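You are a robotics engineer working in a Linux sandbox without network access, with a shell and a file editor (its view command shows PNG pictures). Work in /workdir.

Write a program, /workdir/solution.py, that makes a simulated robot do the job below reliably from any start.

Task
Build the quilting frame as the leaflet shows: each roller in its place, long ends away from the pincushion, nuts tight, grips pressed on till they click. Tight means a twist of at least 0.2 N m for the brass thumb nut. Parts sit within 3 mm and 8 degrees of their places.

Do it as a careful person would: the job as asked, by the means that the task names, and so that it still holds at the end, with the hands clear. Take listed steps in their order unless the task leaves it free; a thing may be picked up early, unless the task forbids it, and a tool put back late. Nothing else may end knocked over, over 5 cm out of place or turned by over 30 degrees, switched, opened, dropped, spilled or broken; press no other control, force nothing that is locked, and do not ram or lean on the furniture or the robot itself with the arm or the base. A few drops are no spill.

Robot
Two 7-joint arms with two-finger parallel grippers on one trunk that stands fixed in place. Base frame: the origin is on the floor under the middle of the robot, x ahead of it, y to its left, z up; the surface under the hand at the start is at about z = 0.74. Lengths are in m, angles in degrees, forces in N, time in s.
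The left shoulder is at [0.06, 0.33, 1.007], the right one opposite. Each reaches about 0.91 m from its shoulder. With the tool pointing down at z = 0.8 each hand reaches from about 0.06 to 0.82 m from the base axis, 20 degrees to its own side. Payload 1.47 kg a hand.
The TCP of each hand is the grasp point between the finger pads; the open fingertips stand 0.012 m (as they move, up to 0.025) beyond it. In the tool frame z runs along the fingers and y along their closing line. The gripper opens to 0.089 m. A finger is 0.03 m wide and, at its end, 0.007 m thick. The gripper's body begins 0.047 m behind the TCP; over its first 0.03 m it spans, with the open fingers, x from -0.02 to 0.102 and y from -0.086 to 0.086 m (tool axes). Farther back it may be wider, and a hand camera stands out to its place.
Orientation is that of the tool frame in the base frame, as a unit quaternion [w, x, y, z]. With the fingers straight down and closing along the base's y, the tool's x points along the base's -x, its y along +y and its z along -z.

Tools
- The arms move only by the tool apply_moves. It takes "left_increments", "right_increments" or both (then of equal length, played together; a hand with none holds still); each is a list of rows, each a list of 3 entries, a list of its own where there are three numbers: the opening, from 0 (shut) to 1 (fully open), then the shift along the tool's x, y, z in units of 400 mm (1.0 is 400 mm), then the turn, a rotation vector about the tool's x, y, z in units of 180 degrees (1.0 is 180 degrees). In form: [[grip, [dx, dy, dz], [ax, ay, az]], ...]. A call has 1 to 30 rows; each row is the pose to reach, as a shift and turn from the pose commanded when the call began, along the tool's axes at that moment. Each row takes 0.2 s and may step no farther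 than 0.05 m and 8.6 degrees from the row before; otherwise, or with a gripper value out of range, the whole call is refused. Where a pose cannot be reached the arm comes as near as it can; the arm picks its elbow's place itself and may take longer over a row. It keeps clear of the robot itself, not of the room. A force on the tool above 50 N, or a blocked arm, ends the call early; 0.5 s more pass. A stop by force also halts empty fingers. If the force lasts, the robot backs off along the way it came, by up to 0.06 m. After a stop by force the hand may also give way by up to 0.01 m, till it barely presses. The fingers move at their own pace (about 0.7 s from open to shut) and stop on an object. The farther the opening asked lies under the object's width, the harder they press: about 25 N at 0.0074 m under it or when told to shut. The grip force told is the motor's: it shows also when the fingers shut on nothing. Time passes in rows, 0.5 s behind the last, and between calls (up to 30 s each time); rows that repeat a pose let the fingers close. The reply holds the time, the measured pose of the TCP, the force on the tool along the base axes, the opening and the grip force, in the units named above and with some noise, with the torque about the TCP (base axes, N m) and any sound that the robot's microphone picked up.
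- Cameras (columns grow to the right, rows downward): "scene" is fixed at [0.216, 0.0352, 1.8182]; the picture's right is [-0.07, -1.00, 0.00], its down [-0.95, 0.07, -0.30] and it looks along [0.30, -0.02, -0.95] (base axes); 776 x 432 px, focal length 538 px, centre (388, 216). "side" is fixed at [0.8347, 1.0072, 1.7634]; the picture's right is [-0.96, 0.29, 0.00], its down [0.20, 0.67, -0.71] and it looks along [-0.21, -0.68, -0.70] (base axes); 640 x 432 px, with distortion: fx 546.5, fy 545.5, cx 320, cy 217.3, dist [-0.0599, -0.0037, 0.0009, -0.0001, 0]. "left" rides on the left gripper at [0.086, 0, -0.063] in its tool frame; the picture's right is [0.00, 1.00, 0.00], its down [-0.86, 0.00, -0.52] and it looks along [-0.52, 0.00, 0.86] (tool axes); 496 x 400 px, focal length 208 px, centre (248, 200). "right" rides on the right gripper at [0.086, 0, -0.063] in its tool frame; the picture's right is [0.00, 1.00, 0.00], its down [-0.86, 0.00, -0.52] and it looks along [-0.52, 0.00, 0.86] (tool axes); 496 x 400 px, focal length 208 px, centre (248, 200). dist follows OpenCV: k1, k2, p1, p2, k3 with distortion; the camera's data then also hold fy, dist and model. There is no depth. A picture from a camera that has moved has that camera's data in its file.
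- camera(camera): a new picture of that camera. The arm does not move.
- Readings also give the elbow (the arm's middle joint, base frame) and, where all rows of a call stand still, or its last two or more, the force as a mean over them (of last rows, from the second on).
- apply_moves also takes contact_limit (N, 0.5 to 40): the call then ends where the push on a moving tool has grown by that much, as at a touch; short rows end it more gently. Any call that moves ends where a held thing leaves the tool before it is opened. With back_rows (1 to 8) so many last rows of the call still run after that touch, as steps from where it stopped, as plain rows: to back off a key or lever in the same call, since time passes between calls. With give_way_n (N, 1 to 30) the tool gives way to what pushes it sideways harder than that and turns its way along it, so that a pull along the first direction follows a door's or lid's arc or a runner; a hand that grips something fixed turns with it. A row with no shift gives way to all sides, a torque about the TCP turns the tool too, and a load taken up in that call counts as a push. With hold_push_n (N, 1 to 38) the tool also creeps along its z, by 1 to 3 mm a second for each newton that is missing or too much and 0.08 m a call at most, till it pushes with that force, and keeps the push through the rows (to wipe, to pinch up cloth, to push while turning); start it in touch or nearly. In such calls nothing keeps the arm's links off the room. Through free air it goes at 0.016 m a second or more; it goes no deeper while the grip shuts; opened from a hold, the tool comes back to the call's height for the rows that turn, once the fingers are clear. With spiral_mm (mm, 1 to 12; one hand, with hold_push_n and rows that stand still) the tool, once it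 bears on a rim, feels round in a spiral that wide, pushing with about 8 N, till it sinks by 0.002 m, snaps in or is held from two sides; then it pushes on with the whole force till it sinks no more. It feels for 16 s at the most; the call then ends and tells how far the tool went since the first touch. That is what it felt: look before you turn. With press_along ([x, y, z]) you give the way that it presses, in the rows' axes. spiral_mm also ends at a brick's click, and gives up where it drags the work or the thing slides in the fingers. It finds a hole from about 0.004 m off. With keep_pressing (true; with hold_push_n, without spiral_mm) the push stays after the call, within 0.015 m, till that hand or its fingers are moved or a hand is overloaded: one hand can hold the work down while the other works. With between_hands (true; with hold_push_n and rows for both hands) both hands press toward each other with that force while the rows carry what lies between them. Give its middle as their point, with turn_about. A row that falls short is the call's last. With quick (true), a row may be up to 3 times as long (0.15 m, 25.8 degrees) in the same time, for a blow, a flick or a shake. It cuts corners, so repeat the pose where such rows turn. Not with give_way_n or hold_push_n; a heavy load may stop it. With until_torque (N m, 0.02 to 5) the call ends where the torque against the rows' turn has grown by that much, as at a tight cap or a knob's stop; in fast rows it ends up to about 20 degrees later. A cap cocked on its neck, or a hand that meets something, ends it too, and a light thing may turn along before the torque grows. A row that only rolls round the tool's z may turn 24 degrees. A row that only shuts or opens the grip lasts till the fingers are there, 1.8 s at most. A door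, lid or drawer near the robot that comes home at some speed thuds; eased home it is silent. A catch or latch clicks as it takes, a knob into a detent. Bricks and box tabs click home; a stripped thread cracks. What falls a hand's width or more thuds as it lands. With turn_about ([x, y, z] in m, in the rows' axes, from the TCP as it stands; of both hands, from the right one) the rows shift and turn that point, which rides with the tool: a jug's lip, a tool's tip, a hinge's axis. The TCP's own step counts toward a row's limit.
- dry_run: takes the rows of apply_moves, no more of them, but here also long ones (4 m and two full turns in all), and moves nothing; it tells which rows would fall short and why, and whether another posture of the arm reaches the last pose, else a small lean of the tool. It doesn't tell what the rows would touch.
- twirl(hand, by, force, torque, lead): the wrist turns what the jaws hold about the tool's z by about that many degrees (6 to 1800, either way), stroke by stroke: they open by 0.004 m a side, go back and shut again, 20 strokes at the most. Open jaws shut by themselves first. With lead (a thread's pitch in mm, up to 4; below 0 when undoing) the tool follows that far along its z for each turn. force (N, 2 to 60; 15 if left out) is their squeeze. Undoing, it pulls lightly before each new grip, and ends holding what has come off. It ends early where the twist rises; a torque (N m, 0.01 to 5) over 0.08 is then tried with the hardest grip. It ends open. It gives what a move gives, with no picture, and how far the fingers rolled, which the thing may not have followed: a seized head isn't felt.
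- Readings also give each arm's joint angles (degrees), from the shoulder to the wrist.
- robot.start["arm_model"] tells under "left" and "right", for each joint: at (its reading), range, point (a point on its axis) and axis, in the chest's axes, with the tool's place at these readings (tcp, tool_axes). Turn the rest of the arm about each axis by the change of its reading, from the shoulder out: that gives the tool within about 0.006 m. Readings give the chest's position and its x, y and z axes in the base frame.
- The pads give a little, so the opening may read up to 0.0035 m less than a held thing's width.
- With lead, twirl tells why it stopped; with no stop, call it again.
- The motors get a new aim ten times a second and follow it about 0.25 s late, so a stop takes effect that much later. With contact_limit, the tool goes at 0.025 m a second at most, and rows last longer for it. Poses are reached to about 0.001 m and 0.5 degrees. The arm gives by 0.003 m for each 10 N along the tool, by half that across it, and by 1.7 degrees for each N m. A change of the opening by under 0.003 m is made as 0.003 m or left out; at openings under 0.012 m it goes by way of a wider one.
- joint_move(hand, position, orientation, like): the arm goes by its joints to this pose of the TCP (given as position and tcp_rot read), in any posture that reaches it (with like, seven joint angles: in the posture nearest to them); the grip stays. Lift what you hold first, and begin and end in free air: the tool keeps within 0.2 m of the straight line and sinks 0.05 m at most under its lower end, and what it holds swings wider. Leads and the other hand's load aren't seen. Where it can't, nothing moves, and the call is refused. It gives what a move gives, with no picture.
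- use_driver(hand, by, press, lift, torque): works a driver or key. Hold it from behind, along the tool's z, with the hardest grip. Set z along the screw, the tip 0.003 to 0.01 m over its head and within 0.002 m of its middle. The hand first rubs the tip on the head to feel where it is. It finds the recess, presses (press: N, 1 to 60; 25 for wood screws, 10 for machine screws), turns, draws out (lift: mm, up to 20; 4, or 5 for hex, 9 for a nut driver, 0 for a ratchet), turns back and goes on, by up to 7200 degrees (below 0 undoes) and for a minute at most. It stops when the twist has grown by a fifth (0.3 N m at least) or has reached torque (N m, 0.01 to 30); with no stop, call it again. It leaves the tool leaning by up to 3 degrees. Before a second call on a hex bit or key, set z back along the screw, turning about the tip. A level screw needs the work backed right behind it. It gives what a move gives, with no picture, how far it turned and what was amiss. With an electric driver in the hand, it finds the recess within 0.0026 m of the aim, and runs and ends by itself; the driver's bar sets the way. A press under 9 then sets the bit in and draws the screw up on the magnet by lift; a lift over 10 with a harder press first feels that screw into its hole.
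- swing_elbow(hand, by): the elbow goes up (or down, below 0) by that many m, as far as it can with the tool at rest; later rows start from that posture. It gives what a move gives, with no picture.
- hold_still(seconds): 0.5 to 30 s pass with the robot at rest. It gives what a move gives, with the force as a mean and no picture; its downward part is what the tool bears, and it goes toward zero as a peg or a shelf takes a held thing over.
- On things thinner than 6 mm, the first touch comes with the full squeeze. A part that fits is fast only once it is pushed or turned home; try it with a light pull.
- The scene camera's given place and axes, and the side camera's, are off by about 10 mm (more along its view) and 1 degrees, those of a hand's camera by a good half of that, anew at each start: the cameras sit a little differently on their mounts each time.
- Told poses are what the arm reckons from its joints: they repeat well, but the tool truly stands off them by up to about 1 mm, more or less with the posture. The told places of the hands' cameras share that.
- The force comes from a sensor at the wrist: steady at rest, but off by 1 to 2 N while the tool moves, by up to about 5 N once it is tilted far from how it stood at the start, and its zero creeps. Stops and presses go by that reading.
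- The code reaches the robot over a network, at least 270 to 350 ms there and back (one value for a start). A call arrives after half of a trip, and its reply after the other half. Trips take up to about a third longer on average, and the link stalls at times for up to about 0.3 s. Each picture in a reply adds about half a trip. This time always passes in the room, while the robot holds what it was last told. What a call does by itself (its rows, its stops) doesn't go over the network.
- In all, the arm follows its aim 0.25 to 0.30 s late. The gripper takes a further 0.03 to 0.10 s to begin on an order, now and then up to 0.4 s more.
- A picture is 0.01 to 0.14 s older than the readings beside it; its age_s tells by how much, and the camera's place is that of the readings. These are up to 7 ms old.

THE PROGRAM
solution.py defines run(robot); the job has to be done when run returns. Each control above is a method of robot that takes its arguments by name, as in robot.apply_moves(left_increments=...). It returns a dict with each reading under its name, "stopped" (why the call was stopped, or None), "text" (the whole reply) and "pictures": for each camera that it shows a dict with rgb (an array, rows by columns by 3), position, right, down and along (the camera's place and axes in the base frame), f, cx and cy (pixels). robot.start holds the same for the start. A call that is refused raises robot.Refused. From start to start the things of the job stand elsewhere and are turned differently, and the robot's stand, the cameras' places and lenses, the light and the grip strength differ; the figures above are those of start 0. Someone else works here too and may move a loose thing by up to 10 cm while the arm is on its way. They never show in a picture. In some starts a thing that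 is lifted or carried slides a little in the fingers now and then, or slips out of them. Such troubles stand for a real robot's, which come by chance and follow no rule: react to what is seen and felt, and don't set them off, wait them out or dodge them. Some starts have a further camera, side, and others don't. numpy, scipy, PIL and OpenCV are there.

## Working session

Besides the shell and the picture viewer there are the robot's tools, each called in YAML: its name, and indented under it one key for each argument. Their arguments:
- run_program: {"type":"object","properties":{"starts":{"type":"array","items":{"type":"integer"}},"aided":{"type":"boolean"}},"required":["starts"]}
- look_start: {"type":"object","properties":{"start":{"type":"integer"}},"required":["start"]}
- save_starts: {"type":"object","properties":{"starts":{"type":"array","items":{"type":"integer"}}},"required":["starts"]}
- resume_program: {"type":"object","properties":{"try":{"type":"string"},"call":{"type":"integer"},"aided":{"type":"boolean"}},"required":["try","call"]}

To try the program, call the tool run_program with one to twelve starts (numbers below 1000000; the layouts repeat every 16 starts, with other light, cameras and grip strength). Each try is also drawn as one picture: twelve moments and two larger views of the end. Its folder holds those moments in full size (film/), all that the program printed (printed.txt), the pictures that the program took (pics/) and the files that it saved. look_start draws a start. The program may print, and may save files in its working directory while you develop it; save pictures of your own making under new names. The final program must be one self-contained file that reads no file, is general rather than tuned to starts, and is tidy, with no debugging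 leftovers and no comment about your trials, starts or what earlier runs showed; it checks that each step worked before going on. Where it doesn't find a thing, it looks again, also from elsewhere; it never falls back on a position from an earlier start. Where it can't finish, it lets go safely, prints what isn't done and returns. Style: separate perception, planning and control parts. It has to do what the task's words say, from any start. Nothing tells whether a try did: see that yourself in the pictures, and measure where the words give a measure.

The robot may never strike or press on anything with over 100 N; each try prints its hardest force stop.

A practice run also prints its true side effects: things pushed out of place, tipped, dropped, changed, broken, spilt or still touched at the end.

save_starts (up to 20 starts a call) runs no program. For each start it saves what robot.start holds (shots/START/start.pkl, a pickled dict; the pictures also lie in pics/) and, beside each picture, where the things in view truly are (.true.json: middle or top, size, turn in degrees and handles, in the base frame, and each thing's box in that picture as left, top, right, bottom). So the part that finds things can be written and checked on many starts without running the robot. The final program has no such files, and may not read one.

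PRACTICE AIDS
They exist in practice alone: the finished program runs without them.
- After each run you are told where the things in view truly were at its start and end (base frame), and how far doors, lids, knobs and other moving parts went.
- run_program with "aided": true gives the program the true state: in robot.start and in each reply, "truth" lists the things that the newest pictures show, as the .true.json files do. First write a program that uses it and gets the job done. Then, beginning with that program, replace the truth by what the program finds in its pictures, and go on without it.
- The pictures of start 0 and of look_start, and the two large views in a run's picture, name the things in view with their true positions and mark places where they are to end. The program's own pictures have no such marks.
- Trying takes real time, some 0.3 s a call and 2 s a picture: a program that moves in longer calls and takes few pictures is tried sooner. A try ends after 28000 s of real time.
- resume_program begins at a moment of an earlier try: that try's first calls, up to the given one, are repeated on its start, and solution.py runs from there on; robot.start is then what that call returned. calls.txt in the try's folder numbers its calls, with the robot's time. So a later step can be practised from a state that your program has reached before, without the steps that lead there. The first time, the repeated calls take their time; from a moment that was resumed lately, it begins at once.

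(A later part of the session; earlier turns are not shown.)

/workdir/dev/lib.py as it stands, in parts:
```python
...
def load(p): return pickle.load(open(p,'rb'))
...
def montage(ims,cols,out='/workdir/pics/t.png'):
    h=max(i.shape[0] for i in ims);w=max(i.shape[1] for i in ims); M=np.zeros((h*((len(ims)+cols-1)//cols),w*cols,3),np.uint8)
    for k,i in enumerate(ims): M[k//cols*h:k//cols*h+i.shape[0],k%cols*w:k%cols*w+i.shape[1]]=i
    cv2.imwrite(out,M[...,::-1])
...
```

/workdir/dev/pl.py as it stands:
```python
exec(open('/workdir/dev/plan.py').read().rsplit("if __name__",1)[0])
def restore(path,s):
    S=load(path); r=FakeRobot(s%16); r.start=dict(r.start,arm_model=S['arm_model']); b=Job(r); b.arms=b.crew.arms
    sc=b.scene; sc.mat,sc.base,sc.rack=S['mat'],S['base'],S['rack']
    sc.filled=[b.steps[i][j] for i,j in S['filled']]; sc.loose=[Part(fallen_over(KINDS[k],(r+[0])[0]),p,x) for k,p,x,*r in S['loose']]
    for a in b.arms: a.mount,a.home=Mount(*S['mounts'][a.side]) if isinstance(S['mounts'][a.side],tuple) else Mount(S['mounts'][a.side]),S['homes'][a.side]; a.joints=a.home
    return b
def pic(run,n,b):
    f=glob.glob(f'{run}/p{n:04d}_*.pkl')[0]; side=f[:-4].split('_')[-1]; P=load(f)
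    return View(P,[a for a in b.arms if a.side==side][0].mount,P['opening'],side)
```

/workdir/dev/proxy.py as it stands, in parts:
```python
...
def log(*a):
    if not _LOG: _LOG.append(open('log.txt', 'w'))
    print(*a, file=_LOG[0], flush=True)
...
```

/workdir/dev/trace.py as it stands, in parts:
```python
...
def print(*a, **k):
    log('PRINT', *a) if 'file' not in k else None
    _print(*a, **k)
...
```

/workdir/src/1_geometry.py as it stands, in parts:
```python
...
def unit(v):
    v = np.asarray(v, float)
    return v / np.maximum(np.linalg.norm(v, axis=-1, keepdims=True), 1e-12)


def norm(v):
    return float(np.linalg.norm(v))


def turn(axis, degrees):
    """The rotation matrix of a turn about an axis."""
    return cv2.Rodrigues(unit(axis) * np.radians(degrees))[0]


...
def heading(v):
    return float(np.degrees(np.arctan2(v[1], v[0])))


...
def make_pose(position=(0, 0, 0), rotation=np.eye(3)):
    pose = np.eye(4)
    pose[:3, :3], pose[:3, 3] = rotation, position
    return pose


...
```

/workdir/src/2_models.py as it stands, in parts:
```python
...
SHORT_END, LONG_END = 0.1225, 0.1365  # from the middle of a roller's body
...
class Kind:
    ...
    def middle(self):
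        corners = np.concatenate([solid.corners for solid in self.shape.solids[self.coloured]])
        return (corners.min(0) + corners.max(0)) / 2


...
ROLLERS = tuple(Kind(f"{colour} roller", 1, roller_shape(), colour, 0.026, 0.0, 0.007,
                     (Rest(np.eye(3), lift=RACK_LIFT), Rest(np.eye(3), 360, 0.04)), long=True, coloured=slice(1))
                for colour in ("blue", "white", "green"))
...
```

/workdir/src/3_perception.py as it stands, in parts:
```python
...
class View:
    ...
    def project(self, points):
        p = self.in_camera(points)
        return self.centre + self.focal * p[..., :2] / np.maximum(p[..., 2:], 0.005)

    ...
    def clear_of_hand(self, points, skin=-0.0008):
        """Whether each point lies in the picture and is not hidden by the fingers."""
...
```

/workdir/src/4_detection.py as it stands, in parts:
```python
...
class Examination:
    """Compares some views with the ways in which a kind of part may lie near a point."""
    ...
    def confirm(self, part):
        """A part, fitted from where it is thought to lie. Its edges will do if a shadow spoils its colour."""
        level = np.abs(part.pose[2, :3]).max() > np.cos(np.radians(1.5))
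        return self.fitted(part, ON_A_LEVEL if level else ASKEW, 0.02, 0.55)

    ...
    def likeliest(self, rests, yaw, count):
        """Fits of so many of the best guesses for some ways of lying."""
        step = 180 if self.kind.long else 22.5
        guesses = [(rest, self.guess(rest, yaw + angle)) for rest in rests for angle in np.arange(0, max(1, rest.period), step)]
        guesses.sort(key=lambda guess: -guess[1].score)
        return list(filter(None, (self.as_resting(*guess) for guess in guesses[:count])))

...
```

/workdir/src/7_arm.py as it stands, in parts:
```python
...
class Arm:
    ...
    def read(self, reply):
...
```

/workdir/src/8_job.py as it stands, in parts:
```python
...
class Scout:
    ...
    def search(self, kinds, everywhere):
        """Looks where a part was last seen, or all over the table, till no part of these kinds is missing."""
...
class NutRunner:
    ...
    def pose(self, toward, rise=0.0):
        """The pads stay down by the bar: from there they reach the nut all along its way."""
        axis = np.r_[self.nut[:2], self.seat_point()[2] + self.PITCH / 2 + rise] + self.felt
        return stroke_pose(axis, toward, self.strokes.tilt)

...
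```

```bash
cd /workdir; cat src/3_perception.py; grep -h "EXAM.*roller\|HEIGHT.*roller" runs/031_*/log.txt | cut -c1-170 | head -120
```

```text
# ======================================================================================
# Perception
# ======================================================================================

@dataclass
class Mount:
    """How a camera sits on its hand, and how the place that its pictures tell differs from the design."""
    pose: np.ndarray = field(default_factory=DESIGN_MOUNT.copy)  # the true one, in the tool's frame
    on_hand: np.ndarray = field(default_factory=ORIGIN.copy)  # the part of the difference that turns with the hand
    in_room: np.ndarray = field(default_factory=ORIGIN.copy)  # the part that does not

    def tool(self, picture):
        """The tool's pose when a picture was taken."""
        axes = np.c_[picture["right"], picture["down"], picture["along"]]
        tool = make_pose(picture["position"], Rotation.from_matrix(axes).as_matrix()) @ inverse(DESIGN_MOUNT)
        return shifted(tool, -tool[:3, :3] @ self.on_hand - self.in_room)


class View:
    """A picture of a hand camera, with the true place of that camera."""

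    def __init__(self, picture, mount, opening, side=None):
        self.tool = mount.tool(picture)
        self.focal = picture["f"]
        self.centre = np.array([picture["cx"], picture["cy"]]) - 0.5
        self.rgb = np.asarray(picture["rgb"], np.float32)
        self.smooth = cv2.GaussianBlur(self.rgb, (0, 0), 0.6)
        self.opening, self.side = opening, side
        self.pose = self.tool @ mount.pose
        self.eye = self.pose[:3, 3]
        self.fingers = self.silhouette(finger_solids(opening) + [HOUSING], self.tool)

    def in_camera(self, points):
        return (points - self.eye) @ self.pose[:3, :3]

    def project(self, points):
        p = self.in_camera(points)
        return self.centre + self.focal * p[..., :2] / np.maximum(p[..., 2:], 0.005)

    def rays(self, pixels):
        p = (np.asarray(pixels, float) - self.centre) / self.focal
        return np.concatenate([p, np.ones_like(p[..., :1])], -1) @ self.pose[:3, :3].T

    def on_level(self, pixels, z):
        """Where the rays of pixels meet the level plane at a height."""
        rays = self.rays(pixels)
        return self.eye + rays * (z - self.eye[2]) / np.minimum(rays[..., 2:], -0.05)

    def on_mat_level(self):
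        """For every pixel the point that it shows if that lies as high as the mat."""
        return np.float32(self.on_level(np.moveaxis(np.mgrid[:self.rgb.shape[0], :self.rgb.shape[1]][::-1], 0, -1), MAT))

    def inside(self, pixels, border=2):
        return np.all((pixels > border) & (pixels < np.array(self.rgb.shape[1::-1]) - 1 - border), -1)

    def silhouette(self, solids, pose):
        mask = np.zeros(self.rgb.shape[:2], np.uint8)
        for solid in solids:
            pixels = np.clip(self.project(carry(pose, solid.corners)), -3000, 3000)
            cv2.fillConvexPoly(mask, cv2.convexHull(np.round(pixels * 8).astype(np.int32)), 1, shift=3)
        return mask.astype(bool)

    def clear_of_hand(self, points, skin=-0.0008):
        """Whether each point lies in the picture and is not hidden by the fingers."""
        to_tool = inverse(self.tool)
        eye, local = carry(to_tool, self.eye), carry(to_tool, points)
        clear = self.inside(self.project(points), 3) & (self.in_camera(points)[:, 2] > 0.02)
        for solid in finger_solids(self.opening) + [HOUSING]:
            clear &= ~solid.hides(eye, local, skin)
        return clear

    def normals(self, points, tangents):
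        """The pixels of edge points and the directions across the edges there."""
        pixels = self.project(points)
        along = unit(self.project(points + 1e-4 * tangents) - pixels)
        return pixels, np.stack([-along[..., 1], along[..., 0]], -1)

    def find_edges(self, pixels, normals, reach):
        """For each pixel the offset along its normal to the best edge, and that edge's contrast."""
        steps = np.arange(-reach - 1.5, reach + 1.6, 0.5)
        profile = 0
        for aside in (-0.8, 0, 0.8):
            at = (pixels + aside * normals[:, ::-1] * (1, -1))[:, None] + normals[:, None] * steps[:, None]
            at = at.astype(np.float32)
            profile = profile + cv2.remap(self.smooth, at[..., 0], at[..., 1], cv2.INTER_CUBIC, borderMode=cv2.BORDER_REPLICATE) / 3
        contrast = np.linalg.norm(profile[:, 4:] - profile[:, :-4], axis=2) / np.sqrt(3)
        before, here, after, steps = contrast[:, :-2], contrast[:, 1:-1], contrast[:, 2:], steps[3:-3]
        merit = ((here >= before) & (here > after)) * np.sqrt(here) * np.exp(-0.5 * (steps / reach) ** 2)
        rows, best = np.arange(len(pixels)), merit.argmax(1)
        a, b, c = before[rows, best], here[rows, best], after[rows, best]
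        offsets = steps[best] + 0.25 * np.clip((c - a) / np.maximum(2 * b - a - c, 1e-6), -1, 1)
        return offsets, np.where(merit[rows, best] > 0, b, 0)


MIN_CONTRAST = 5.0


def edge_rows(view, points, pixels, normals, about):
    """How each edge point moves across its edge in the picture when its body shifts and turns."""
    depth = view.in_camera(points)[:, 2:]
    slope = (view.focal * normals @ view.pose[:3, :2].T - ((pixels - view.centre) * normals).sum(1, keepdims=True) * view.pose[:3, 2]) / depth
    return np.c_[slope, np.cross(points - about, slope)]


def robust_step(rows, offsets, weights, information, pull, scale):
    """The shift and turn that best explain the edges' offsets, with a prior and outliers set aside."""
    step = np.zeros(6)
    for softness in (3 * scale, 1.5 * scale, scale, scale):
        w = weights / (1 + ((offsets - rows @ step) / softness) ** 2) ** 2
        normal = (rows.T * w) @ rows + information
        step = np.linalg.solve(normal, (rows.T * w) @ offsets + information @ pull)
    return step


def apply_step(pose, step, about):
    return shifted(turned(pose, cv2.Rodrigues(step[3:])[0], about), step[:3])


def visible_edges(view, shape, pose, others=()):
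    points, tangents = shape.outline(carry(inverse(pose), view.eye))
    points, tangents = carry(pose, points), tangents @ pose[:3, :3].T
    seen = view.clear_of_hand(points)
    for other, other_pose in others:
        to_other = inverse(other_pose)
        seen &= ~other.hides(carry(to_other, view.eye), carry(to_other, points), -0.0005)
    return points[seen], tangents[seen]


@dataclass
class Fit:
    pose: np.ndarray
    support: float  # the share of the visible outline that lies on edges in the pictures
    count: int  # how many outline points were visible


def fit_shape(views, shape, pose, spread, reaches=(6, 3, 2, 1.5), axes=np.eye(3), others=(), prior=None):
    """Moves a shape till its outline lies on the pictures' edges.

    spread tells how far off the prior pose may be, along the given axes (m) and about them (degrees).
    others are (shape, pose) pairs that may hide it.
    """
    prior = pose if prior is None else prior
    middle = shape.middle()
    frame = np.kron(np.eye(2), axes)
    information = frame @ np.diag(np.r_[spread[:3], np.radians(spread[3:])] ** -2.0) @ frame.T
    support, count = 0.0, 0
    for reach in reaches:
        about, found = carry(pose, middle), []
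        for view in views:
            points, tangents = visible_edges(view, shape, pose, others)
            if len(points):
                pixels, normals = view.normals(points, tangents)
                found.append((edge_rows(view, points, pixels, normals, about), *view.find_edges(pixels, normals, reach)))
        if not found:
            return Fit(pose, 0.0, 0)
        rows, offsets, contrast = (np.concatenate(column) for column in zip(*found))
        pull = np.r_[carry(prior, middle) - about, np.radians(turn_vector(prior[:3, :3] @ pose[:3, :3].T))]
        weights = (contrast > MIN_CONTRAST) * np.minimum(contrast / 20, 1)
        step = robust_step(rows, offsets, weights, information, pull, max(0.7, reach / 2.5))
        pose = apply_step(pose, step, about)
        on_edge = (np.abs(offsets - rows @ step) < 0.9) * np.clip(contrast / MIN_CONTRAST - 0.8, 0, 1)
        support, count = float(on_edge.mean()), len(rows)
    return Fit(pose, support, count)


def camera_on_hand(pictures):
    """Finds a camera's pose in the tool's frame from the outline of the open fingers in a few pictures."""
    brightest = np.max([np.asarray(p["rgb"]) for p in pictures], axis=0)
    mean = np.mean([np.asarray(p["rgb"], np.float32) for p in pictures], axis=0)
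    view = View(dict(pictures[0], rgb=mean), Mount(), FULL_OPENING)
    view.pose, view.eye = DESIGN_MOUNT, DESIGN_MOUNT[:3, 3]
    lines = [(np.multiply(a, (1e-3, s * 1e-3, 1e-3)), np.multiply(b, (1e-3, s * 1e-3, 1e-3)))[::s] for a, b in FINGER_LINES for s in (1, -1)]
    spread = [np.linspace(a, b, max(3, int(norm(b - a) / 0.0008))) for a, b in lines]
    points = np.concatenate(spread)
    tangents = np.concatenate([np.tile(unit(p[-1] - p[0]), (len(p), 1)) for p in spread])

    dark = cv2.GaussianBlur((brightest.max(2) < 75).astype(np.float32), (0, 0), 1.5)
    shifts = np.array(list(itertools.product(np.arange(-0.020, 0.0201, 0.002), repeat=3)))
    pixels, normals = view.normals(points[::4] + shifts[:, None], tangents[::4])
    sides = [cv2.remap(dark, *np.float32(pixels + 3 * s * normals).transpose(2, 0, 1), cv2.INTER_LINEAR) for s in (1, -1)]
    hand = make_pose(shifts[(sides[0] - sides[1]).mean(1).argmax()])

    information = np.diag(np.r_[[0.01] * 3, np.radians([1.0] * 3)] ** -2.0)
    for reach in (6, 5, 4, 3, 2, 2):
        moved = carry(hand, points)
        pixels, normals = view.normals(moved, tangents @ hand[:3, :3].T)
        offsets, contrast = view.find_edges(pixels, normals, reach)
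        rows = edge_rows(view, moved, pixels, normals, view.eye)
        pull = np.r_[view.eye - carry(hand, view.eye), -np.radians(turn_vector(hand[:3, :3]))]
        weights = 10 * view.inside(pixels) * np.clip(contrast / 20 - 0.5, 0, 1)
        step = robust_step(rows, offsets, weights, information, pull, reach / 4)
        hand = apply_step(hand, step, view.eye)
    return inverse(hand) @ DESIGN_MOUNT


def calibrate_mount(pictures):
    """The mount of a camera, from pictures of a hand that is turned in different ways, each with the TCP as it was read."""
    tools = [Mount().tool(picture) for picture in pictures]
    rows = np.concatenate([np.c_[tool[:3, :3], np.eye(3)] for tool in tools])
    differences = np.concatenate([tool[:3, 3] - picture["tcp"] for tool, picture in zip(tools, pictures)])
    information = np.diag(np.repeat([0.02, 0.5], 3) ** 2)  # the noise of a reading over the likely size of each part
    offsets = np.linalg.solve(rows.T @ rows + information, rows.T @ differences)
    return Mount(camera_on_hand(pictures), offsets[:3], offsets[3:])
  EXAM blue roller at [511.2, 436.6, 767.0] -> blue roller [511.1, 436.8, 766.7] tilt0 s0.72 TRUTH-mine [5.9, 2.2, 0.3] tilt 90 yaw 90.0 
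  EXAM white roller at [511.2, 319.6, 767.0] -> white roller [511.1, 318.4, 766.9] tilt0 s0.88 TRUTH-mine [5.9, 0.6, 0.1] tilt 90 yaw 90.0 
  EXAM green roller at [511.2, 379.6, 767.0] -> green roller [511.1, 377.3, 766.8] tilt0 s0.78 TRUTH-mine [5.9, 1.7, 0.2] tilt 90 yaw 90.0 
  EXAM blue roller at [511.1, 436.8, 766.7] -> blue roller [509.6, 438.9, 766.3] tilt0 s0.76 TRUTH-mine [7.4, 0.1, 0.7] tilt 90 yaw 90.0 
 HEIGHT blue roller -2.3 TRUTH-mine [0.3, -0.1, 0.0] tilt 90 yaw -1.0 
  EXAM white roller at [511.1, 318.4, 766.9] -> white roller [509.7, 318.9, 766.3] tilt0 s0.70 TRUTH-mine [7.3, 0.1, 0.7] tilt 90 yaw 90.0 
 HEIGHT white roller -0.7 TRUTH-mine [1.1, -0.3, 0.0] tilt 90 yaw 0.0 
  EXAM green roller at [511.1, 377.3, 766.8] -> green roller [509.4, 379.0, 766.6] tilt0 s0.81 TRUTH-mine [7.6, 0.0, 0.4] tilt 90 yaw 90.0 
 HEIGHT green roller -1.7 TRUTH-mine [-0.0, -0.6, 0.0] tilt 90 yaw 0.0 
  EXAM blue roller at [613.9, 438.6, 767.0] -> blue roller [610.7, 436.9, 766.9] tilt0 s0.71 TRUTH-mine [6.3, 2.1, 0.1] tilt 90 yaw 90.0 
  EXAM white roller at [613.9, 318.6, 767.0] -> white roller [611.2, 318.5, 766.8] tilt0 s0.92 TRUTH-mine [5.8, 0.5, 0.2] tilt 90 yaw 90.0 
  EXAM green roller at [613.9, 378.6, 767.0] -> green roller [610.8, 379.0, 766.9] tilt0 s0.81 TRUTH-mine [6.2, 0.0, 0.1] tilt 90 yaw 90.0 
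  EXAM blue roller at [610.7, 436.9, 766.9] -> blue roller [609.4, 439.2, 766.2] tilt0 s0.80 TRUTH-mine [7.6, -0.2, 0.8] tilt 90 yaw 90.0 
 HEIGHT blue roller -1.7 TRUTH-mine [0.7, 0.6, 0.0] tilt 90 yaw 0.0 
  EXAM white roller at [611.2, 318.5, 766.8] -> white roller [609.5, 319.0, 766.1] tilt0 s0.73 TRUTH-mine [7.5, -0.0, 0.9] tilt 90 yaw 90.0 
 HEIGHT white roller -1.0 TRUTH-mine [0.5, -0.9, 0.0] tilt 90 yaw 0.0 
  EXAM green roller at [610.8, 379.0, 766.9] -> green roller [609.6, 379.2, 766.4] tilt0 s0.88 TRUTH-mine [7.4, -0.2, 0.6] tilt 90 yaw 90.0 
 HEIGHT green roller -1.4 TRUTH-mine [0.5, -0.9, 0.0] tilt 90 yaw 0.0 
  EXAM blue roller at [663.7, 485.5, 767.0] -> blue roller [658.7, 485.4, 766.8] tilt0 s0.70 TRUTH-mine [8.3, 3.6, 0.2] tilt 90 yaw 90.0 
  EXAM white roller at [663.7, 368.5, 767.0] -> white roller [659.3, 368.2, 766.8] tilt0 s0.93 TRUTH-mine [7.7, 0.8, 0.2] tilt 90 yaw 90.0 
  EXAM green roller at [663.7, 428.5, 767.0] -> green roller [659.0, 428.1, 766.8] tilt0 s0.79 TRUTH-mine [8.0, 0.9, 0.2] tilt 90 yaw 90.0 
  EXAM blue roller at [658.7, 485.4, 766.8] -> blue roller [659.9, 488.7, 766.1] tilt0 s0.78 TRUTH-mine [7.1, 0.3, 0.9] tilt 90 yaw 90.0 
 HEIGHT blue roller -2.9 TRUTH-mine [0.9, 0.4, 0.0] tilt 90 yaw 0.0 
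  EXAM white roller at [659.3, 368.2, 766.8] -> white roller [659.8, 368.7, 766.4] tilt0 s0.86 TRUTH-mine [7.2, 0.3, 0.6] tilt 90 yaw 90.0 
 HEIGHT white roller -0.8 TRUTH-mine [0.3, 1.1, 0.0] tilt 90 yaw 0.0 
  EXAM green roller at [659.0, 428.1, 766.8] -> green roller [659.6, 428.7, 766.6] tilt0 s0.89 TRUTH-mine [7.4, 0.3, 0.4] tilt 90 yaw 90.0 
 HEIGHT green roller -1.2 TRUTH-mine [0.1, 0.0, 0.0] tilt 90 yaw 0.0 
  EXAM blue roller at [507.5, 438.3, 767.0] -> blue roller [510.4, 440.2, 759.1] tilt0 s0.75 TRUTH-mine [6.6, -1.2, 7.9] tilt 90 yaw 90.0 
  EXAM white roller at [510.5, 318.3, 767.0] -> white roller [509.8, 319.0, 766.7] tilt0 s0.93 TRUTH-mine [7.2, -0.0, 0.3] tilt 90 yaw 90.0 
  EXAM green roller at [510.5, 378.3, 767.0] -> green roller [509.8, 378.8, 766.8] tilt0 s0.78 TRUTH-mine [7.2, 0.2, 0.2] tilt 90 yaw 90.0 
  EXAM blue roller at [510.4, 440.2, 759.1] -> blue roller [511.6, 437.5, 767.0] tilt0 s0.70 TRUTH-mine [5.4, 1.5, 0.0] tilt 90 yaw 90.0 
 HEIGHT blue roller -3.3 TRUTH-mine [2.3, 1.9, 0.0] tilt 90 yaw 0.0 
  EXAM white roller at [509.8, 319.0, 766.7] -> white roller [509.1, 317.7, 766.0] tilt0 s0.67 TRUTH-mine [7.9, 1.3, 1.0] tilt 90 yaw 90.0 
 HEIGHT white roller -2.3 TRUTH-mine [2.2, 0.5, 0.0] tilt 90 yaw 0.0 
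  EXAM green roller at [509.8, 378.8, 766.8] -> green roller [508.7, 377.7, 766.0] tilt0 s0.85 TRUTH-mine [8.3, 1.3, 1.0] tilt 90 yaw 90.0 
 HEIGHT green roller -2.5 TRUTH-mine [1.7, 2.7, 0.0] tilt 90 yaw 0.0 
  EXAM blue roller at [507.9, 487.4, 767.0] -> blue roller [510.8, 486.0, 766.8] tilt0 s0.72 TRUTH-mine [6.2, 3.0, 0.2] tilt 90 yaw 90.0 
  EXAM white roller at [510.9, 367.4, 767.0] -> white roller [510.8, 368.6, 766.9] tilt0 s0.92 TRUTH-mine [6.2, 0.4, 0.1] tilt 90 yaw 90.0 
  EXAM green roller at [510.9, 427.4, 767.0] -> green roller [510.8, 428.9, 766.8] tilt0 s0.76 TRUTH-mine [6.2, 0.1, 0.2] tilt 90 yaw 90.0 
  EXAM blue roller at [510.8, 486.0, 766.8] -> blue roller [509.9, 488.3, 766.6] tilt0 s0.76 TRUTH-mine [7.1, 0.7, 0.4] tilt 90 yaw 90.0 
 HEIGHT blue roller -1.9 TRUTH-mine [0.7, -0.1, 0.0] tilt 90 yaw 0.0 
  EXAM white roller at [510.8, 368.6, 766.9] -> white roller [510.1, 368.2, 766.5] tilt0 s0.70 TRUTH-mine [6.9, 0.8, 0.5] tilt 90 yaw 90.0 
 HEIGHT white roller -0.7 TRUTH-mine [0.3, -0.2, 0.0] tilt 90 yaw 0.0 
  EXAM green roller at [510.8, 428.9, 766.8] -> green roller [509.7, 428.4, 766.9] tilt0 s0.85 TRUTH-mine [7.3, 0.6, 0.1] tilt 90 yaw 90.0 
 HEIGHT green roller -1.0 TRUTH-mine [-0.0, -1.6, 0.0] tilt 90 yaw 0.0 
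  EXAM blue roller at [562.1, 488.0, 767.0] -> blue roller [560.3, 486.3, 766.8] tilt0 s0.73 TRUTH-mine [6.7, 2.7, 0.2] tilt 90 yaw 90.0 
  EXAM white roller at [562.1, 368.0, 767.0] -> white roller [560.9, 368.2, 766.8] tilt0 s0.87 TRUTH-mine [6.1, 0.8, 0.2] tilt 90 yaw 90.0 
  EXAM green roller at [562.1, 428.0, 767.0] -> green roller [560.6, 428.0, 766.9] tilt0 s0.78 TRUTH-mine [6.4, 1.0, 0.1] tilt 90 yaw 90.0 
  EXAM blue roller at [560.3, 486.3, 766.8] -> blue roller [560.2, 488.8, 766.4] tilt0 s0.76 TRUTH-mine [6.8, 0.2, 0.6] tilt 90 yaw 90.0 
 HEIGHT blue roller -1.6 TRUTH-mine [0.6, -1.3, 0.0] tilt 90 yaw 0.0 
  EXAM white roller at [560.9, 368.2, 766.8] -> white roller [560.5, 368.6, 766.3] tilt0 s0.69 TRUTH-mine [6.5, 0.4, 0.7] tilt 90 yaw 90.0 
 HEIGHT white roller -0.8 TRUTH-mine [0.3, -0.3, 0.0] tilt 90 yaw 0.0 
  EXAM green roller at [560.6, 428.0, 766.9] -> green roller [560.1, 428.6, 766.6] tilt0 s0.84 TRUTH-mine [6.9, 0.4, 0.4] tilt 90 yaw 90.0 
 HEIGHT green roller -1.4 TRUTH-mine [0.1, 0.8, 0.0] tilt 90 yaw 0.0 
  EXAM blue roller at [511.1, 388.6, 767.0] -> blue roller [510.8, 387.1, 766.8] tilt0 s0.68 TRUTH-mine [6.2, 1.9, 0.2] tilt 90 yaw 90.0 
  EXAM white roller at [511.1, 268.6, 767.0] -> white roller [510.7, 269.4, 766.9] tilt0 s0.90 TRUTH-mine [6.3, -0.4, 0.1] tilt 90 yaw 90.0 
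  EXAM green roller at [511.1, 328.6, 767.0] -> green roller [510.8, 329.5, 766.8] tilt0 s0.78 TRUTH-mine [6.2, -0.5, 0.2] tilt 90 yaw 90.0 
  EXAM blue roller at [510.8, 387.1, 766.8] -> blue roller [509.9, 389.2, 766.5] tilt0 s0.72 TRUTH-mine [7.1, -0.2, 0.5] tilt 90 yaw 90.0 
 HEIGHT blue roller -2.1 TRUTH-mine [-0.5, 12.8, 0.0] tilt 90 yaw -180.0 
  EXAM white roller at [510.7, 269.4, 766.9] -> white roller [510.1, 269.2, 766.4] tilt0 s0.81 TRUTH-mine [6.9, -0.2, 0.6] tilt 90 yaw 90.0 
 HEIGHT white roller -0.9 TRUTH-mine [0.5, -0.8, 0.0] tilt 90 yaw 0.0 
  EXAM green roller at [510.8, 329.5, 766.8] -> green roller [510.0, 329.4, 766.6] tilt0 s0.84 TRUTH-mine [7.0, -0.4, 0.4] tilt 90 yaw 90.0 
 HEIGHT green roller -1.5 TRUTH-mine [-0.5, -1.5, 0.0] tilt 90 yaw 0.0 
  EXAM blue roller at [613.9, 438.2, 767.0] -> blue roller [610.5, 437.5, 766.8] tilt0 s0.79 TRUTH-mine [6.5, 1.5, 0.2] tilt 90 yaw 90.0 
  EXAM white roller at [613.9, 318.2, 767.0] -> white roller [610.4, 318.8, 766.8] tilt0 s0.91 TRUTH-mine [6.6, 0.2, 0.2] tilt 90 yaw 90.0 
  EXAM green roller at [613.9, 378.2, 767.0] -> green roller [610.4, 378.7, 766.9] tilt0 s0.83 TRUTH-mine [6.6, 0.3, 0.1] tilt 90 yaw 90.0 
  EXAM blue roller at [610.5, 437.5, 766.8] -> blue roller [609.8, 438.8, 766.2] tilt0 s0.76 TRUTH-mine [7.2, 0.2, 0.8] tilt 90 yaw 90.0 
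 HEIGHT blue roller -1.7 TRUTH-mine [0.3, -0.2, 0.0] tilt 90 yaw 0.0 
  EXAM white roller at [610.4, 318.8, 766.8] -> white roller [610.0, 319.0, 766.2] tilt0 s0.74 TRUTH-mine [7.0, 0.0, 0.8] tilt 90 yaw 90.0 
 HEIGHT white roller -0.5 TRUTH-mine [-0.2, -0.3, 0.0] tilt 90 yaw 0.0 
  EXAM green roller at [610.4, 378.7, 766.9] -> green roller [609.9, 378.8, 766.5] tilt0 s0.86 TRUTH-mine [7.1, 0.2, 0.5] tilt 90 yaw 90.0 
 HEIGHT green roller -1.3 TRUTH-mine [-0.3, -1.3, 0.0] tilt 90 yaw 0.0 
  EXAM blue roller at [560.9, 487.7, 767.0] -> blue roller [559.7, 485.9, 766.7] tilt0 s0.70 TRUTH-mine [7.3, 3.1, 0.3] tilt 90 yaw 90.0 
  EXAM white roller at [560.9, 370.7, 767.0] -> white roller [559.3, 368.7, 766.7] tilt0 s0.95 TRUTH-mine [7.7, 0.3, 0.3] tilt 90 yaw 90.0 
  EXAM green roller at [560.9, 427.7, 767.0] -> green roller [559.3, 428.8, 766.7] tilt0 s0.81 TRUTH-mine [7.7, 0.2, 0.3] tilt 90 yaw 90.0 
  EXAM blue roller at [559.7, 485.9, 766.7] -> blue roller [559.8, 488.5, 766.6] tilt0 s0.81 TRUTH-mine [7.2, 0.5, 0.4] tilt 90 yaw 90.0 
 HEIGHT blue roller -1.7 TRUTH-mine [0.6, 1.2, 0.0] tilt 90 yaw 0.0 
  EXAM white roller at [559.3, 368.7, 766.7] -> white roller [559.7, 368.4, 766.6] tilt0 s0.82 TRUTH-mine [7.3, 0.6, 0.4] tilt 90 yaw 90.0 
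 HEIGHT white roller -0.7 TRUTH-mine [0.2, 0.9, 0.0] tilt 90 yaw 0.0 
  EXAM green roller at [559.3, 428.8, 766.7] -> green roller [559.6, 428.6, 766.7] tilt0 s0.88 TRUTH-mine [7.4, 0.4, 0.3] tilt 90 yaw 90.0 
 HEIGHT green roller -1.3 TRUTH-mine [0.2, 0.7, 0.0] tilt 90 yaw 0.0 
  EXAM blue roller at [613.7, 385.0, 767.0] -> blue roller [609.6, 385.5, 766.8] tilt0 s0.65 TRUTH-mine [7.4, 3.5, 0.2] tilt 90 yaw 90.0 
  EXAM white roller at [613.7, 268.0, 767.0] -> white roller [609.7, 268.4, 766.8] tilt0 s0.90 TRUTH-mine [7.3, 0.6, 0.2] tilt 90 yaw 90.0 
  EXAM green roller at [613.7, 328.0, 767.0] -> green roller [609.6, 328.5, 766.8] tilt0 s0.81 TRUTH-mine [7.4, 0.5, 0.2] tilt 90 yaw 90.0 
  EXAM blue roller at [609.6, 385.5, 766.8] -> blue roller [609.2, 388.7, 766.2] tilt0 s0.83 TRUTH-mine [7.8, 0.3, 0.8] tilt 90 yaw 90.0 
 HEIGHT blue roller -2.3 TRUTH-mine [1.0, 0.4, 0.0] tilt 90 yaw 2.0 
  EXAM white roller at [609.7, 268.4, 766.8] -> white roller [609.2, 268.9, 766.4] tilt0 s0.80 TRUTH-mine [7.8, 0.1, 0.6] tilt 90 yaw 90.0 
 HEIGHT white roller -1.3 TRUTH-mine [0.7, 0.1, 0.0] tilt 90 yaw 2.0 
  EXAM green roller at [609.6, 328.5, 766.8] -> green roller [609.2, 329.1, 766.5] tilt0 s0.86 TRUTH-mine [7.8, -0.1, 0.5] tilt 90 yaw 90.0 
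 HEIGHT green roller -2.0 TRUTH-mine [0.8, -0.5, 0.0] tilt 90 yaw 2.0 
  EXAM blue roller at [615.2, 488.5, 767.0] -> blue roller [610.9, 488.1, 766.9] tilt0 s0.71 TRUTH-mine [6.1, 0.9, 0.1] tilt 90 yaw 90.0 
  EXAM white roller at [615.2, 368.5, 767.0] -> white roller [611.0, 369.7, 766.9] tilt0 s0.87 TRUTH-mine [6.0, -0.7, 0.1] tilt 90 yaw 90.0 
  EXAM green roller at [615.2, 428.5, 767.0] -> green roller [611.1, 429.9, 766.9] tilt0 s0.77 TRUTH-mine [5.9, -0.9, 0.1] tilt 90 yaw 90.0 
  EXAM blue roller at [610.9, 488.1, 766.9] -> blue roller [609.7, 489.4, 766.6] tilt0 s0.80 TRUTH-mine [7.3, -0.4, 0.4] tilt 90 yaw 90.0 
 HEIGHT blue roller -1.3 TRUTH-mine [0.3, -1.6, 0.0] tilt 90 yaw 0.0 
  EXAM white roller at [611.0, 369.7, 766.9] -> white roller [609.7, 369.2, 766.4] tilt0 s0.74 TRUTH-mine [7.3, -0.2, 0.6] tilt 90 yaw 90.0 
 HEIGHT white roller -0.5 TRUTH-mine [-0.3, -0.6, 0.0] tilt 90 yaw 0.0 
  EXAM green roller at [611.1, 429.9, 766.9] -> green roller [609.7, 429.4, 766.5] tilt0 s0.88 TRUTH-mine [7.3, -0.4, 0.5] tilt 90 yaw 90.0 
 HEIGHT green roller -1.1 TRUTH-mine [-0.1, -0.7, 0.0] tilt 90 yaw 0.0 
  EXAM blue roller at [564.3, 488.2, 767.0] -> blue roller [561.0, 487.9, 766.9] tilt0 s0.78 TRUTH-mine [6.0, 1.1, 0.1] tilt 90 yaw 90.0 
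  EXAM white roller at [564.3, 368.2, 767.0] -> white roller [560.9, 369.0, 766.9] tilt0 s0.87 TRUTH-mine [6.1, 0.0, 0.1] tilt 90 yaw 90.0 
  EXAM green roller at [564.3, 428.2, 767.0] -> green roller [561.0, 429.6, 767.0] tilt0 s0.85 TRUTH-mine [6.0, -0.6, 0.0] tilt 90 yaw 90.0 
  EXAM blue roller at [561.0, 487.9, 766.9] -> blue roller [560.1, 488.8, 767.0] tilt0 s0.78 TRUTH-mine [6.9, 0.2, -0.0] tilt 90 yaw 90.0 
 HEIGHT blue roller -0.3 TRUTH-mine [0.6, 0.6, 0.0] tilt 90 yaw 4.0 
  EXAM white roller at [560.9, 369.0, 766.9] -> white roller [560.1, 368.8, 766.9] tilt0 s0.78 TRUTH-mine [6.9, 0.2, 0.1] tilt 90 yaw 90.0 
 HEIGHT white roller 0.2 TRUTH-mine [0.2, 0.0, 0.0] tilt 90 yaw 4.0 
  EXAM green roller at [561.0, 429.6, 767.0] -> green roller [560.2, 428.6, 767.1] tilt0 s0.87 TRUTH-mine [6.8, 0.4, -0.1] tilt 90 yaw 90.0 
 HEIGHT green roller -0.0 TRUTH-mine [-0.3, -0.3, 0.0] tilt 90 yaw 4.0 
```

```bash
cd /workdir; cat > dev/t1.py <<'E'
exec(open('/workdir/dev/pl.py').read())
run='runs/031_start216'; b=restore(run+'/s0163.pkl',216); sc=b.scene
part=[p for p in sc.loose if p.kind is ROLLERS[0]][0]; print(heading(part.pose[:3,0]))
ims=[]
for n in (2,8,168,170,177,186):
    v=pic(run,n,b); ims.append(cv2.resize(v.rgb.astype(np.uint8),None,fx=1.3,fy=1.3,interpolation=cv2.INTER_CUBIC))
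montage(ims,3)
vs=[pic(run,170,b),pic(run,168,b)]
e=Examination(sc,vs,part.kind,part.middle(),[p for p in sc.loose if p is not part])
for rest in part.kind.rests:
    for p in e.likeliest([rest],heading(part.pose[:3,0]),3): print(heading(p.pose[:3,0]),p.middle(),p.score)
p=e.confirm(part); print(heading(p.pose[:3,0]),p.middle(),p.score)
E
python3 dev/t1.py
```

```text
-0.024291615255150632
-0.7965789228475328 [0.51  0.388 0.766] 0.645855075084711
-179.85988363726437 [0.51  0.389 0.766] 0.7190333601321461
0.5496473009385061 [0.511 0.388 0.759] 0.6271999207139445
-179.61385376699667 [0.511 0.388 0.759] 0.6142742200718365
-0.7927797384532294 [0.51  0.388 0.766] 0.6269075358797429
```

View /workdir/pics/t.png

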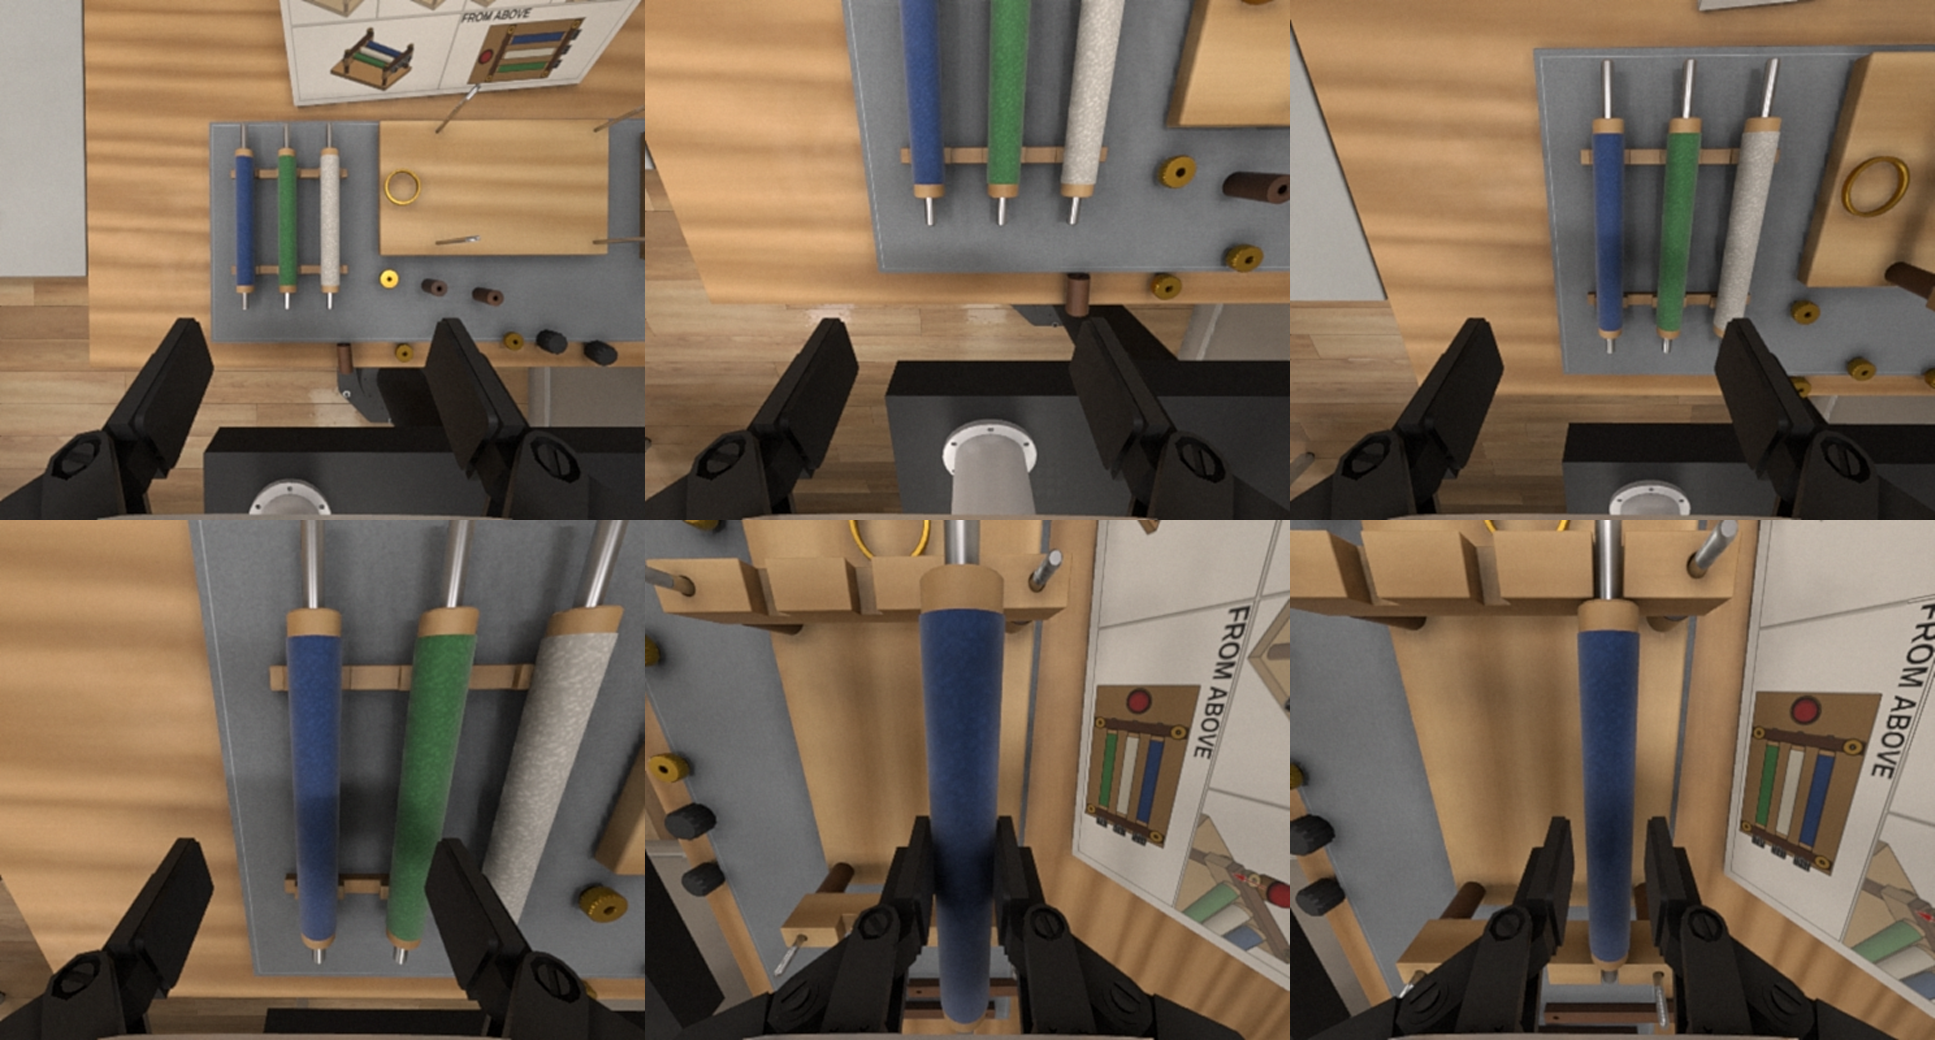

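```bash
cd /workdir; ls runs | tail -60 | tr '\n' ' '; cat dev/proxy.py; python3 - <<'E'
import pickle,glob
f=sorted(glob.glob('/workdir/runs/031_start216/p*.pkl'))[5]
P=pickle.load(open(f,'rb')); print(P.keys()); print(P.get('truth'))
E
```

```text
020_start800001 020_start800003 020_start900002 020_start900039 020_start900057 020_start900092 021_start49 021_start50 021_start51 021_start52 021_start53 021_start54 021_start55 021_start56 021_start58 021_start59 021_start60 021_start61 026_start104 026_start107 026_start113 026_start128 026_start132 026_start134 026_start137 026_start147 026_start157 026_start158 026_start159 026_start177 027_start800002 027_start800007 027_start800009 027_start800012 028_start132 028_start159 028_start200 028_start201 028_start202 028_start203 028_start204 028_start205 028_start206 028_start207 028_start208 028_start209 029_start205 030_start205 031_start210 031_start211 031_start212 031_start213 031_start214 031_start215 031_start216 031_start217 031_start218 031_start221 031_start222 031_start224 

# ---------------------------------------------------------------- dev only
import pickle as _pk, time as _tm, os as _os
np.set_printoptions(precision=4, suppress=True, linewidth=170)
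_LOG = []
def log(*a):
    if not _LOG: _LOG.append(open('log.txt', 'w'))
    print(*a, file=_LOG[0], flush=True)
class Proxy:
    def __init__(s, r):
        s.r = r; s.start = r.start; s.Refused = r.Refused; s.n = 0; s.t = 0; s.truth = r.start.get('truth'); s.verbose = True; s.openings = {k: r.start.get(k + '_opening') for k in ('left', 'right')}
    def __getattr__(s, name):
        f = getattr(s.r, name)
        def call(**k):
            s.n += 1
            try: d = f(**k)
            except s.Refused as e:
                log(f'  #{s.n} {name} REFUSED {e}', np.round(k.get('like', [])).tolist(), np.round(k.get('position', []), 3).tolist()); raise
            if name == 'camera':
                P = d['pictures'][k['camera']]
                _pk.dump(dict({a: (np.asarray(b) if a == 'rgb' else b) for a, b in dict(P).items()}, truth=d.get('truth'), opening=s.openings.get(k['camera'])), open(f'p{s.n:04d}_{k["camera"]}.pkl', 'wb'))
                s.truth = d.get('truth')
                if s.verbose: log(f'  #{s.n} camera {k["camera"]}', *[l for l in d['text'].split('\n') if 'sound' in l or 'click' in l or 'thud' in l])
            elif name != 'dry_run':
                sides = [k['hand']] if 'hand' in k else [x for x in ('left', 'right') if x + '_increments' in k] or ['left', 'right']
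                s.t = d['t']
                for x in ('left', 'right'): s.openings[x] = d[x + '_opening']
                extra = ' | '.join(l for l in d['text'].split('\n') if not l.startswith(('truth', ' ', '{', '[', 't:', 'left_', 'right_', 'chest', 'stopped', 'left joints allow', 'right joints allow')))[:400]
                opts = {a: (round(b, 3) if isinstance(b, float) else b) for a, b in k.items() if 'increments' not in a and a not in ('hand', 'position', 'orientation', 'like', 'press_along', 'turn_about')}
                for x in sides:
                    log(f'  #{s.n} t={d["t"]:.1f} {name[:5]} {x[0]} {len(k.get(x + "_increments", [])) or ""} {opts or ""} p={(np.array(d[x + "_position"]) * 1000).round(1).tolist()} o={d[x + "_opening"] * 1000:.1f} g={d[x + "_grasp_force"]} F={d[x + "_ft_force"]} T={d[x + "_torque"]}', 'STOP ' + str(d['stopped']) if d['stopped'] else '', extra, np.round(d[x + '_joint angles']).astype(int).tolist() if name == 'joint_move' else '')
            return d
        return call
dict_keys(['position', 'right', 'down', 'along', 'f', 'cx', 'cy', 'age_s', 'rgb', 'truth', 'opening'])
[{'name': 'quilting frame base', 'centre': [0.557, 0.038, 0.807], 'size': [0.32, 0.19, 0.122], 'yaw': -90.0, 'tilt': 0, 'foot_top_z': [0.746, 0.868]}, {'name': 'round leg', 'centre': [0.311, 0.247, 0.75], 'size': [0.022, 0.021, 0.04], 'yaw': 95.0, 'tilt': 90, 'foot_top_z': [0.737, 0.764]}, {'name': 'round leg', 'centre': [0.417, 0.123, 0.766], 'size': [0.022, 0.021, 0.04], 'yaw': -90.0, 'tilt': 0, 'foot_top_z': [0.746, 0.786]}, {'name': 'round leg', 'centre': [0.404, 0.048, 0.766], 'size': [0.022, 0.021, 0.04], 'yaw': 106.0, 'tilt': 0, 'foot_top_z': [0.746, 0.786]}, {'name': 'round leg', 'centre': [0.42, -0.212, 0.766], 'size': [0.022, 0.021, 0.04], 'yaw': 26.0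, 'tilt': 0, 'foot_top_z': [0.746, 0.786]}, {'name': 'notched cheek', 'centre': [0.547, -0.197, 0.763], 'size': [0.02, 0.185, 0.034], 'yaw': -90.0, 'tilt': 0, 'foot_top_z': [0.746, 0.78]}, {'name': 'top bar', 'centre': [0.616, -0.307, 0.752], 'size': [0.02, 0.185, 0.012], 'yaw': 91.0, 'tilt': 0, 'foot_top_z': [0.746, 0.758]}, {'name': 'notched cheek', 'centre': [0.547, -0.25, 0.763], 'size': [0.02, 0.185, 0.034], 'yaw': -90.0, 'tilt': 0, 'foot_top_z': [0.746, 0.78]}, {'name': 'top bar', 'centre': [0.547, -0.356, 0.752], 'size': [0.02, 0.185, 0.012], 'yaw': -90.0, 'tilt': 0, 'foot_top_z': [0.746, 0.758]}, {'name': 'cloth roller', 'centre': [0.517, 0.329, 0.767], 'size': [0.026, 0.026, 0.26], 'yaw': 90.0, 'tilt': 90, 'foot_top_z': [0.753, 0.781]}, {'name': 'cloth roller', 'centre': [0.517, 0.269, 0.767], 'size': [0.026, 0.026, 0.26], 'yaw': 90.0, 'tilt': 90, 'foot_top_z': [0.753, 0.781]}, {'name': 'cloth roller', 'centre': [0.517, 0.389, 0.767], 'size': [0.026, 0.026, 0.26], 'yaw': 90.0, 'tilt': 90, 'foot_top_z': [0.753, 0.781]}, {'name': 'pincushion', 'centre': [0.482, -0.302, 0.765], 'size': [0.04, 0.04, 0.038], 'yaw': 24.0, 'tilt': 0, 'foot_top_z': [0.746, 0.784]}, {'name': 'brass thumb nut', 'centre': [0.351, 0.1, 0.753], 'size': [0.026, 0.026, 0.015], 'yaw': 153.0, 'tilt': 0, 'foot_top_z': [0.746, 0.761]}, {'name': 'brass thumb nut', 'centre': [0.318, 0.16, 0.747], 'size': [0.026, 0.026, 0.015], 'yaw': 110.0, 'tilt': 0, 'foot_top_z': [0.74, 0.755]}, {'name': 'brass thumb nut', 'centre': [0.428, 0.184, 0.753], 'size': [0.026, 0.026, 0.015], 'yaw': 174.0, 'tilt': 0, 'foot_top_z': [0.746, 0.761]}]
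```

```bash
cd /workdir; cat > dev/ends.py <<'E'
exec(open('/workdir/dev/pl.py').read())
import os,re
def end_profiles(view,pose,way):
    axis=way*pose[:3,0]; end=pose[:3,3]+SHORT_END*axis
    ray=unit(end-view.eye); across=np.cross(ray,axis); s=norm(across)
    bulge=0.004*abs(ray@axis)/s
    zones=[np.linspace(-0.012,-0.003,7),np.linspace(0.003,0.011,7)+bulge*0.5,np.linspace(0.018,0.026,7)+bulge]
    pts=end+np.array(zones)[:,:,None,None]*axis+np.linspace(-0.008,0.008,17)[:,None]*unit(across)
    if not view.clear_of_hand(pts.reshape(-1,3)).all(): return None
    at=np.float32(view.project(pts.reshape(21,17,3)))
    prof=cv2.remap(view.smooth,at,None,cv2.INTER_LINEAR).reshape(3,7,17,3)
    return prof,s,norm(end-view.eye)
rng=np.random.default_rng(0); D=[]
for run in sorted(glob.glob('/workdir/runs/02[168]_start*')+glob.glob('/workdir/runs/031_start*')):
    S=sorted(glob.glob(run+'/s0*.pkl'))
    if not S: continue
    st=int(run.split('start')[1])
    try: b=restore(S[0],st)
    except Exception as e: print(run,e); continue
    L=open(run+'/log.txt').read(); m=re.search(r'STATE (\d+)\nCHOOSE bar',L); last=int(m.group(1))+12 if m else 250
    for f in sorted(glob.glob(run+'/p0*.pkl')):
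        n=int(os.path.basename(f)[1:5])
        if n>last: break
        P=load(f); T=[t for t in P['truth'] or [] if 'roller' in t['name']]
        if not T: continue
        v=pic(run,n,b)
        for t in T:
            z=t['centre'][2]
            if not (z<0.77 or abs(z-0.833)<0.0015) or abs(t['tilt']-90)>1: continue
            R=turn(Z,t['yaw']-90); pose=make_pose(np.array(t['centre'])-0.007*R[:,0]+rng.normal(0,0.0008,3),R)
            E=[end_profiles(v,pose,w) for w in (1,-1)]
            if any(e is not None for e in E): D.append((run[-12:],n,z>0.8,E,pose))
pickle.dump(D,open('/workdir/dev/ends.pkl','wb')); print(len(D))
E
time python3 dev/ends.py
```

```text
2195
real	0m32.926s
user	0m23.586s
sys	0m2.600s
```

```bash
cd /workdir; cat > dev/ends2.py <<'E'
import pickle,numpy as np
np.set_printoptions(precision=2,suppress=True,linewidth=170)
D=pickle.load(open('/workdir/dev/ends.pkl','rb'))
def ev(prof,mode):
    p=prof.mean(1)
    if mode=='demean': p=p-p.mean(1,keepdims=True)
    if mode=='core': p=p[:,4:13]
    if mode=='coredm': p=p[:,3:14]; p=p-p.mean(1,keepdims=True)
    if mode=='energy':
        e=np.sqrt((np.diff(p,axis=1)**2).mean((1,2))); return (2*e[1]-e[0]-e[2])/(abs(e[0]-e[2])+3) *(e[0]>e[2])
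    a=np.sqrt(((p[1]-p[0])**2).mean()); f=np.sqrt(((p[1]-p[2])**2).mean())
    return (f-a)/(f+a+5)
for mode in ('raw','demean','core','coredm','energy'):
  for frame in (False,True):
    out=[]
    for k in (0,1):
        x=np.array([ev(d[3][k][0],mode) for d in D if d[2]==frame and d[3][k] is not None and d[3][k][1]>0.6 and d[3][k][2]<0.45])*(1,-1)[k]
        out.append(f"{'long' if k==0 else 'short'} n{len(x)} wrong{(x<0).sum()} {np.percentile(x,[0,1,5,25,50])}")
    both=np.array([ev(d[3][0][0],mode)-ev(d[3][1][0],mode) for d in D if d[2]==frame and all(e is not None and e[1]>0.6 and e[2]<0.45 for e in d[3])])
    print(mode,'frame' if frame else 'rack',*out,'both',len(both),np.percentile(both,[0,1,5,50]) if len(both) else '')
E
python3 dev/ends2.py
```

```text
raw rack long n463 wrong3 [-0.19  0.06  0.26  0.42  0.59] short n1322 wrong65 [-0.48 -0.22  0.    0.36  0.65] both 189 [0.02 0.31 0.65 1.06]
raw frame long n125 wrong26 [-0.41 -0.39 -0.27  0.04  0.22] short n43 wrong8 [-0.32 -0.28 -0.2   0.02  0.13] both 0 
demean rack long n463 wrong39 [-0.26 -0.19 -0.06  0.26  0.59] short n1322 wrong14 [-0.34 -0.01  0.31  0.63  0.76] both 189 [-0.02  0.35  0.67  1.09]
demean frame long n125 wrong32 [-0.49 -0.47 -0.36 -0.    0.19] short n43 wrong3 [-0.26 -0.22 -0.05  0.27  0.48] both 0 
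core rack long n463 wrong4 [-0.19  0.18  0.34  0.53  0.67] short n1322 wrong43 [-0.38 -0.17  0.07  0.46  0.71] both 189 [0.32 0.42 0.85 1.21]
core frame long n125 wrong8 [-0.31 -0.18 -0.07  0.21  0.33] short n43 wrong6 [-0.3  -0.25 -0.16  0.07  0.17] both 0 
coredm rack long n463 wrong15 [-0.16 -0.09  0.02  0.34  0.65] short n1322 wrong7 [-0.2   0.18  0.44  0.7   0.8 ] both 189 [0.28 0.62 0.78 1.21]
coredm frame long n125 wrong20 [-0.47 -0.42 -0.22  0.08  0.25] short n43 wrong4 [-0.12 -0.09 -0.05  0.35  0.65] both 0 
energy rack long n463 wrong0 [0.   0.06 0.28 0.57 0.81] short n1322 wrong3 [-0.61  0.34  0.67  0.83  0.87] both 189 [0.33 0.71 0.96 1.48]
energy frame long n125 wrong57 [-1.59 -1.23 -0.65 -0.27  0.06] short n43 wrong0 [0.75 0.76 0.82 0.96 1.05] both 0 
```

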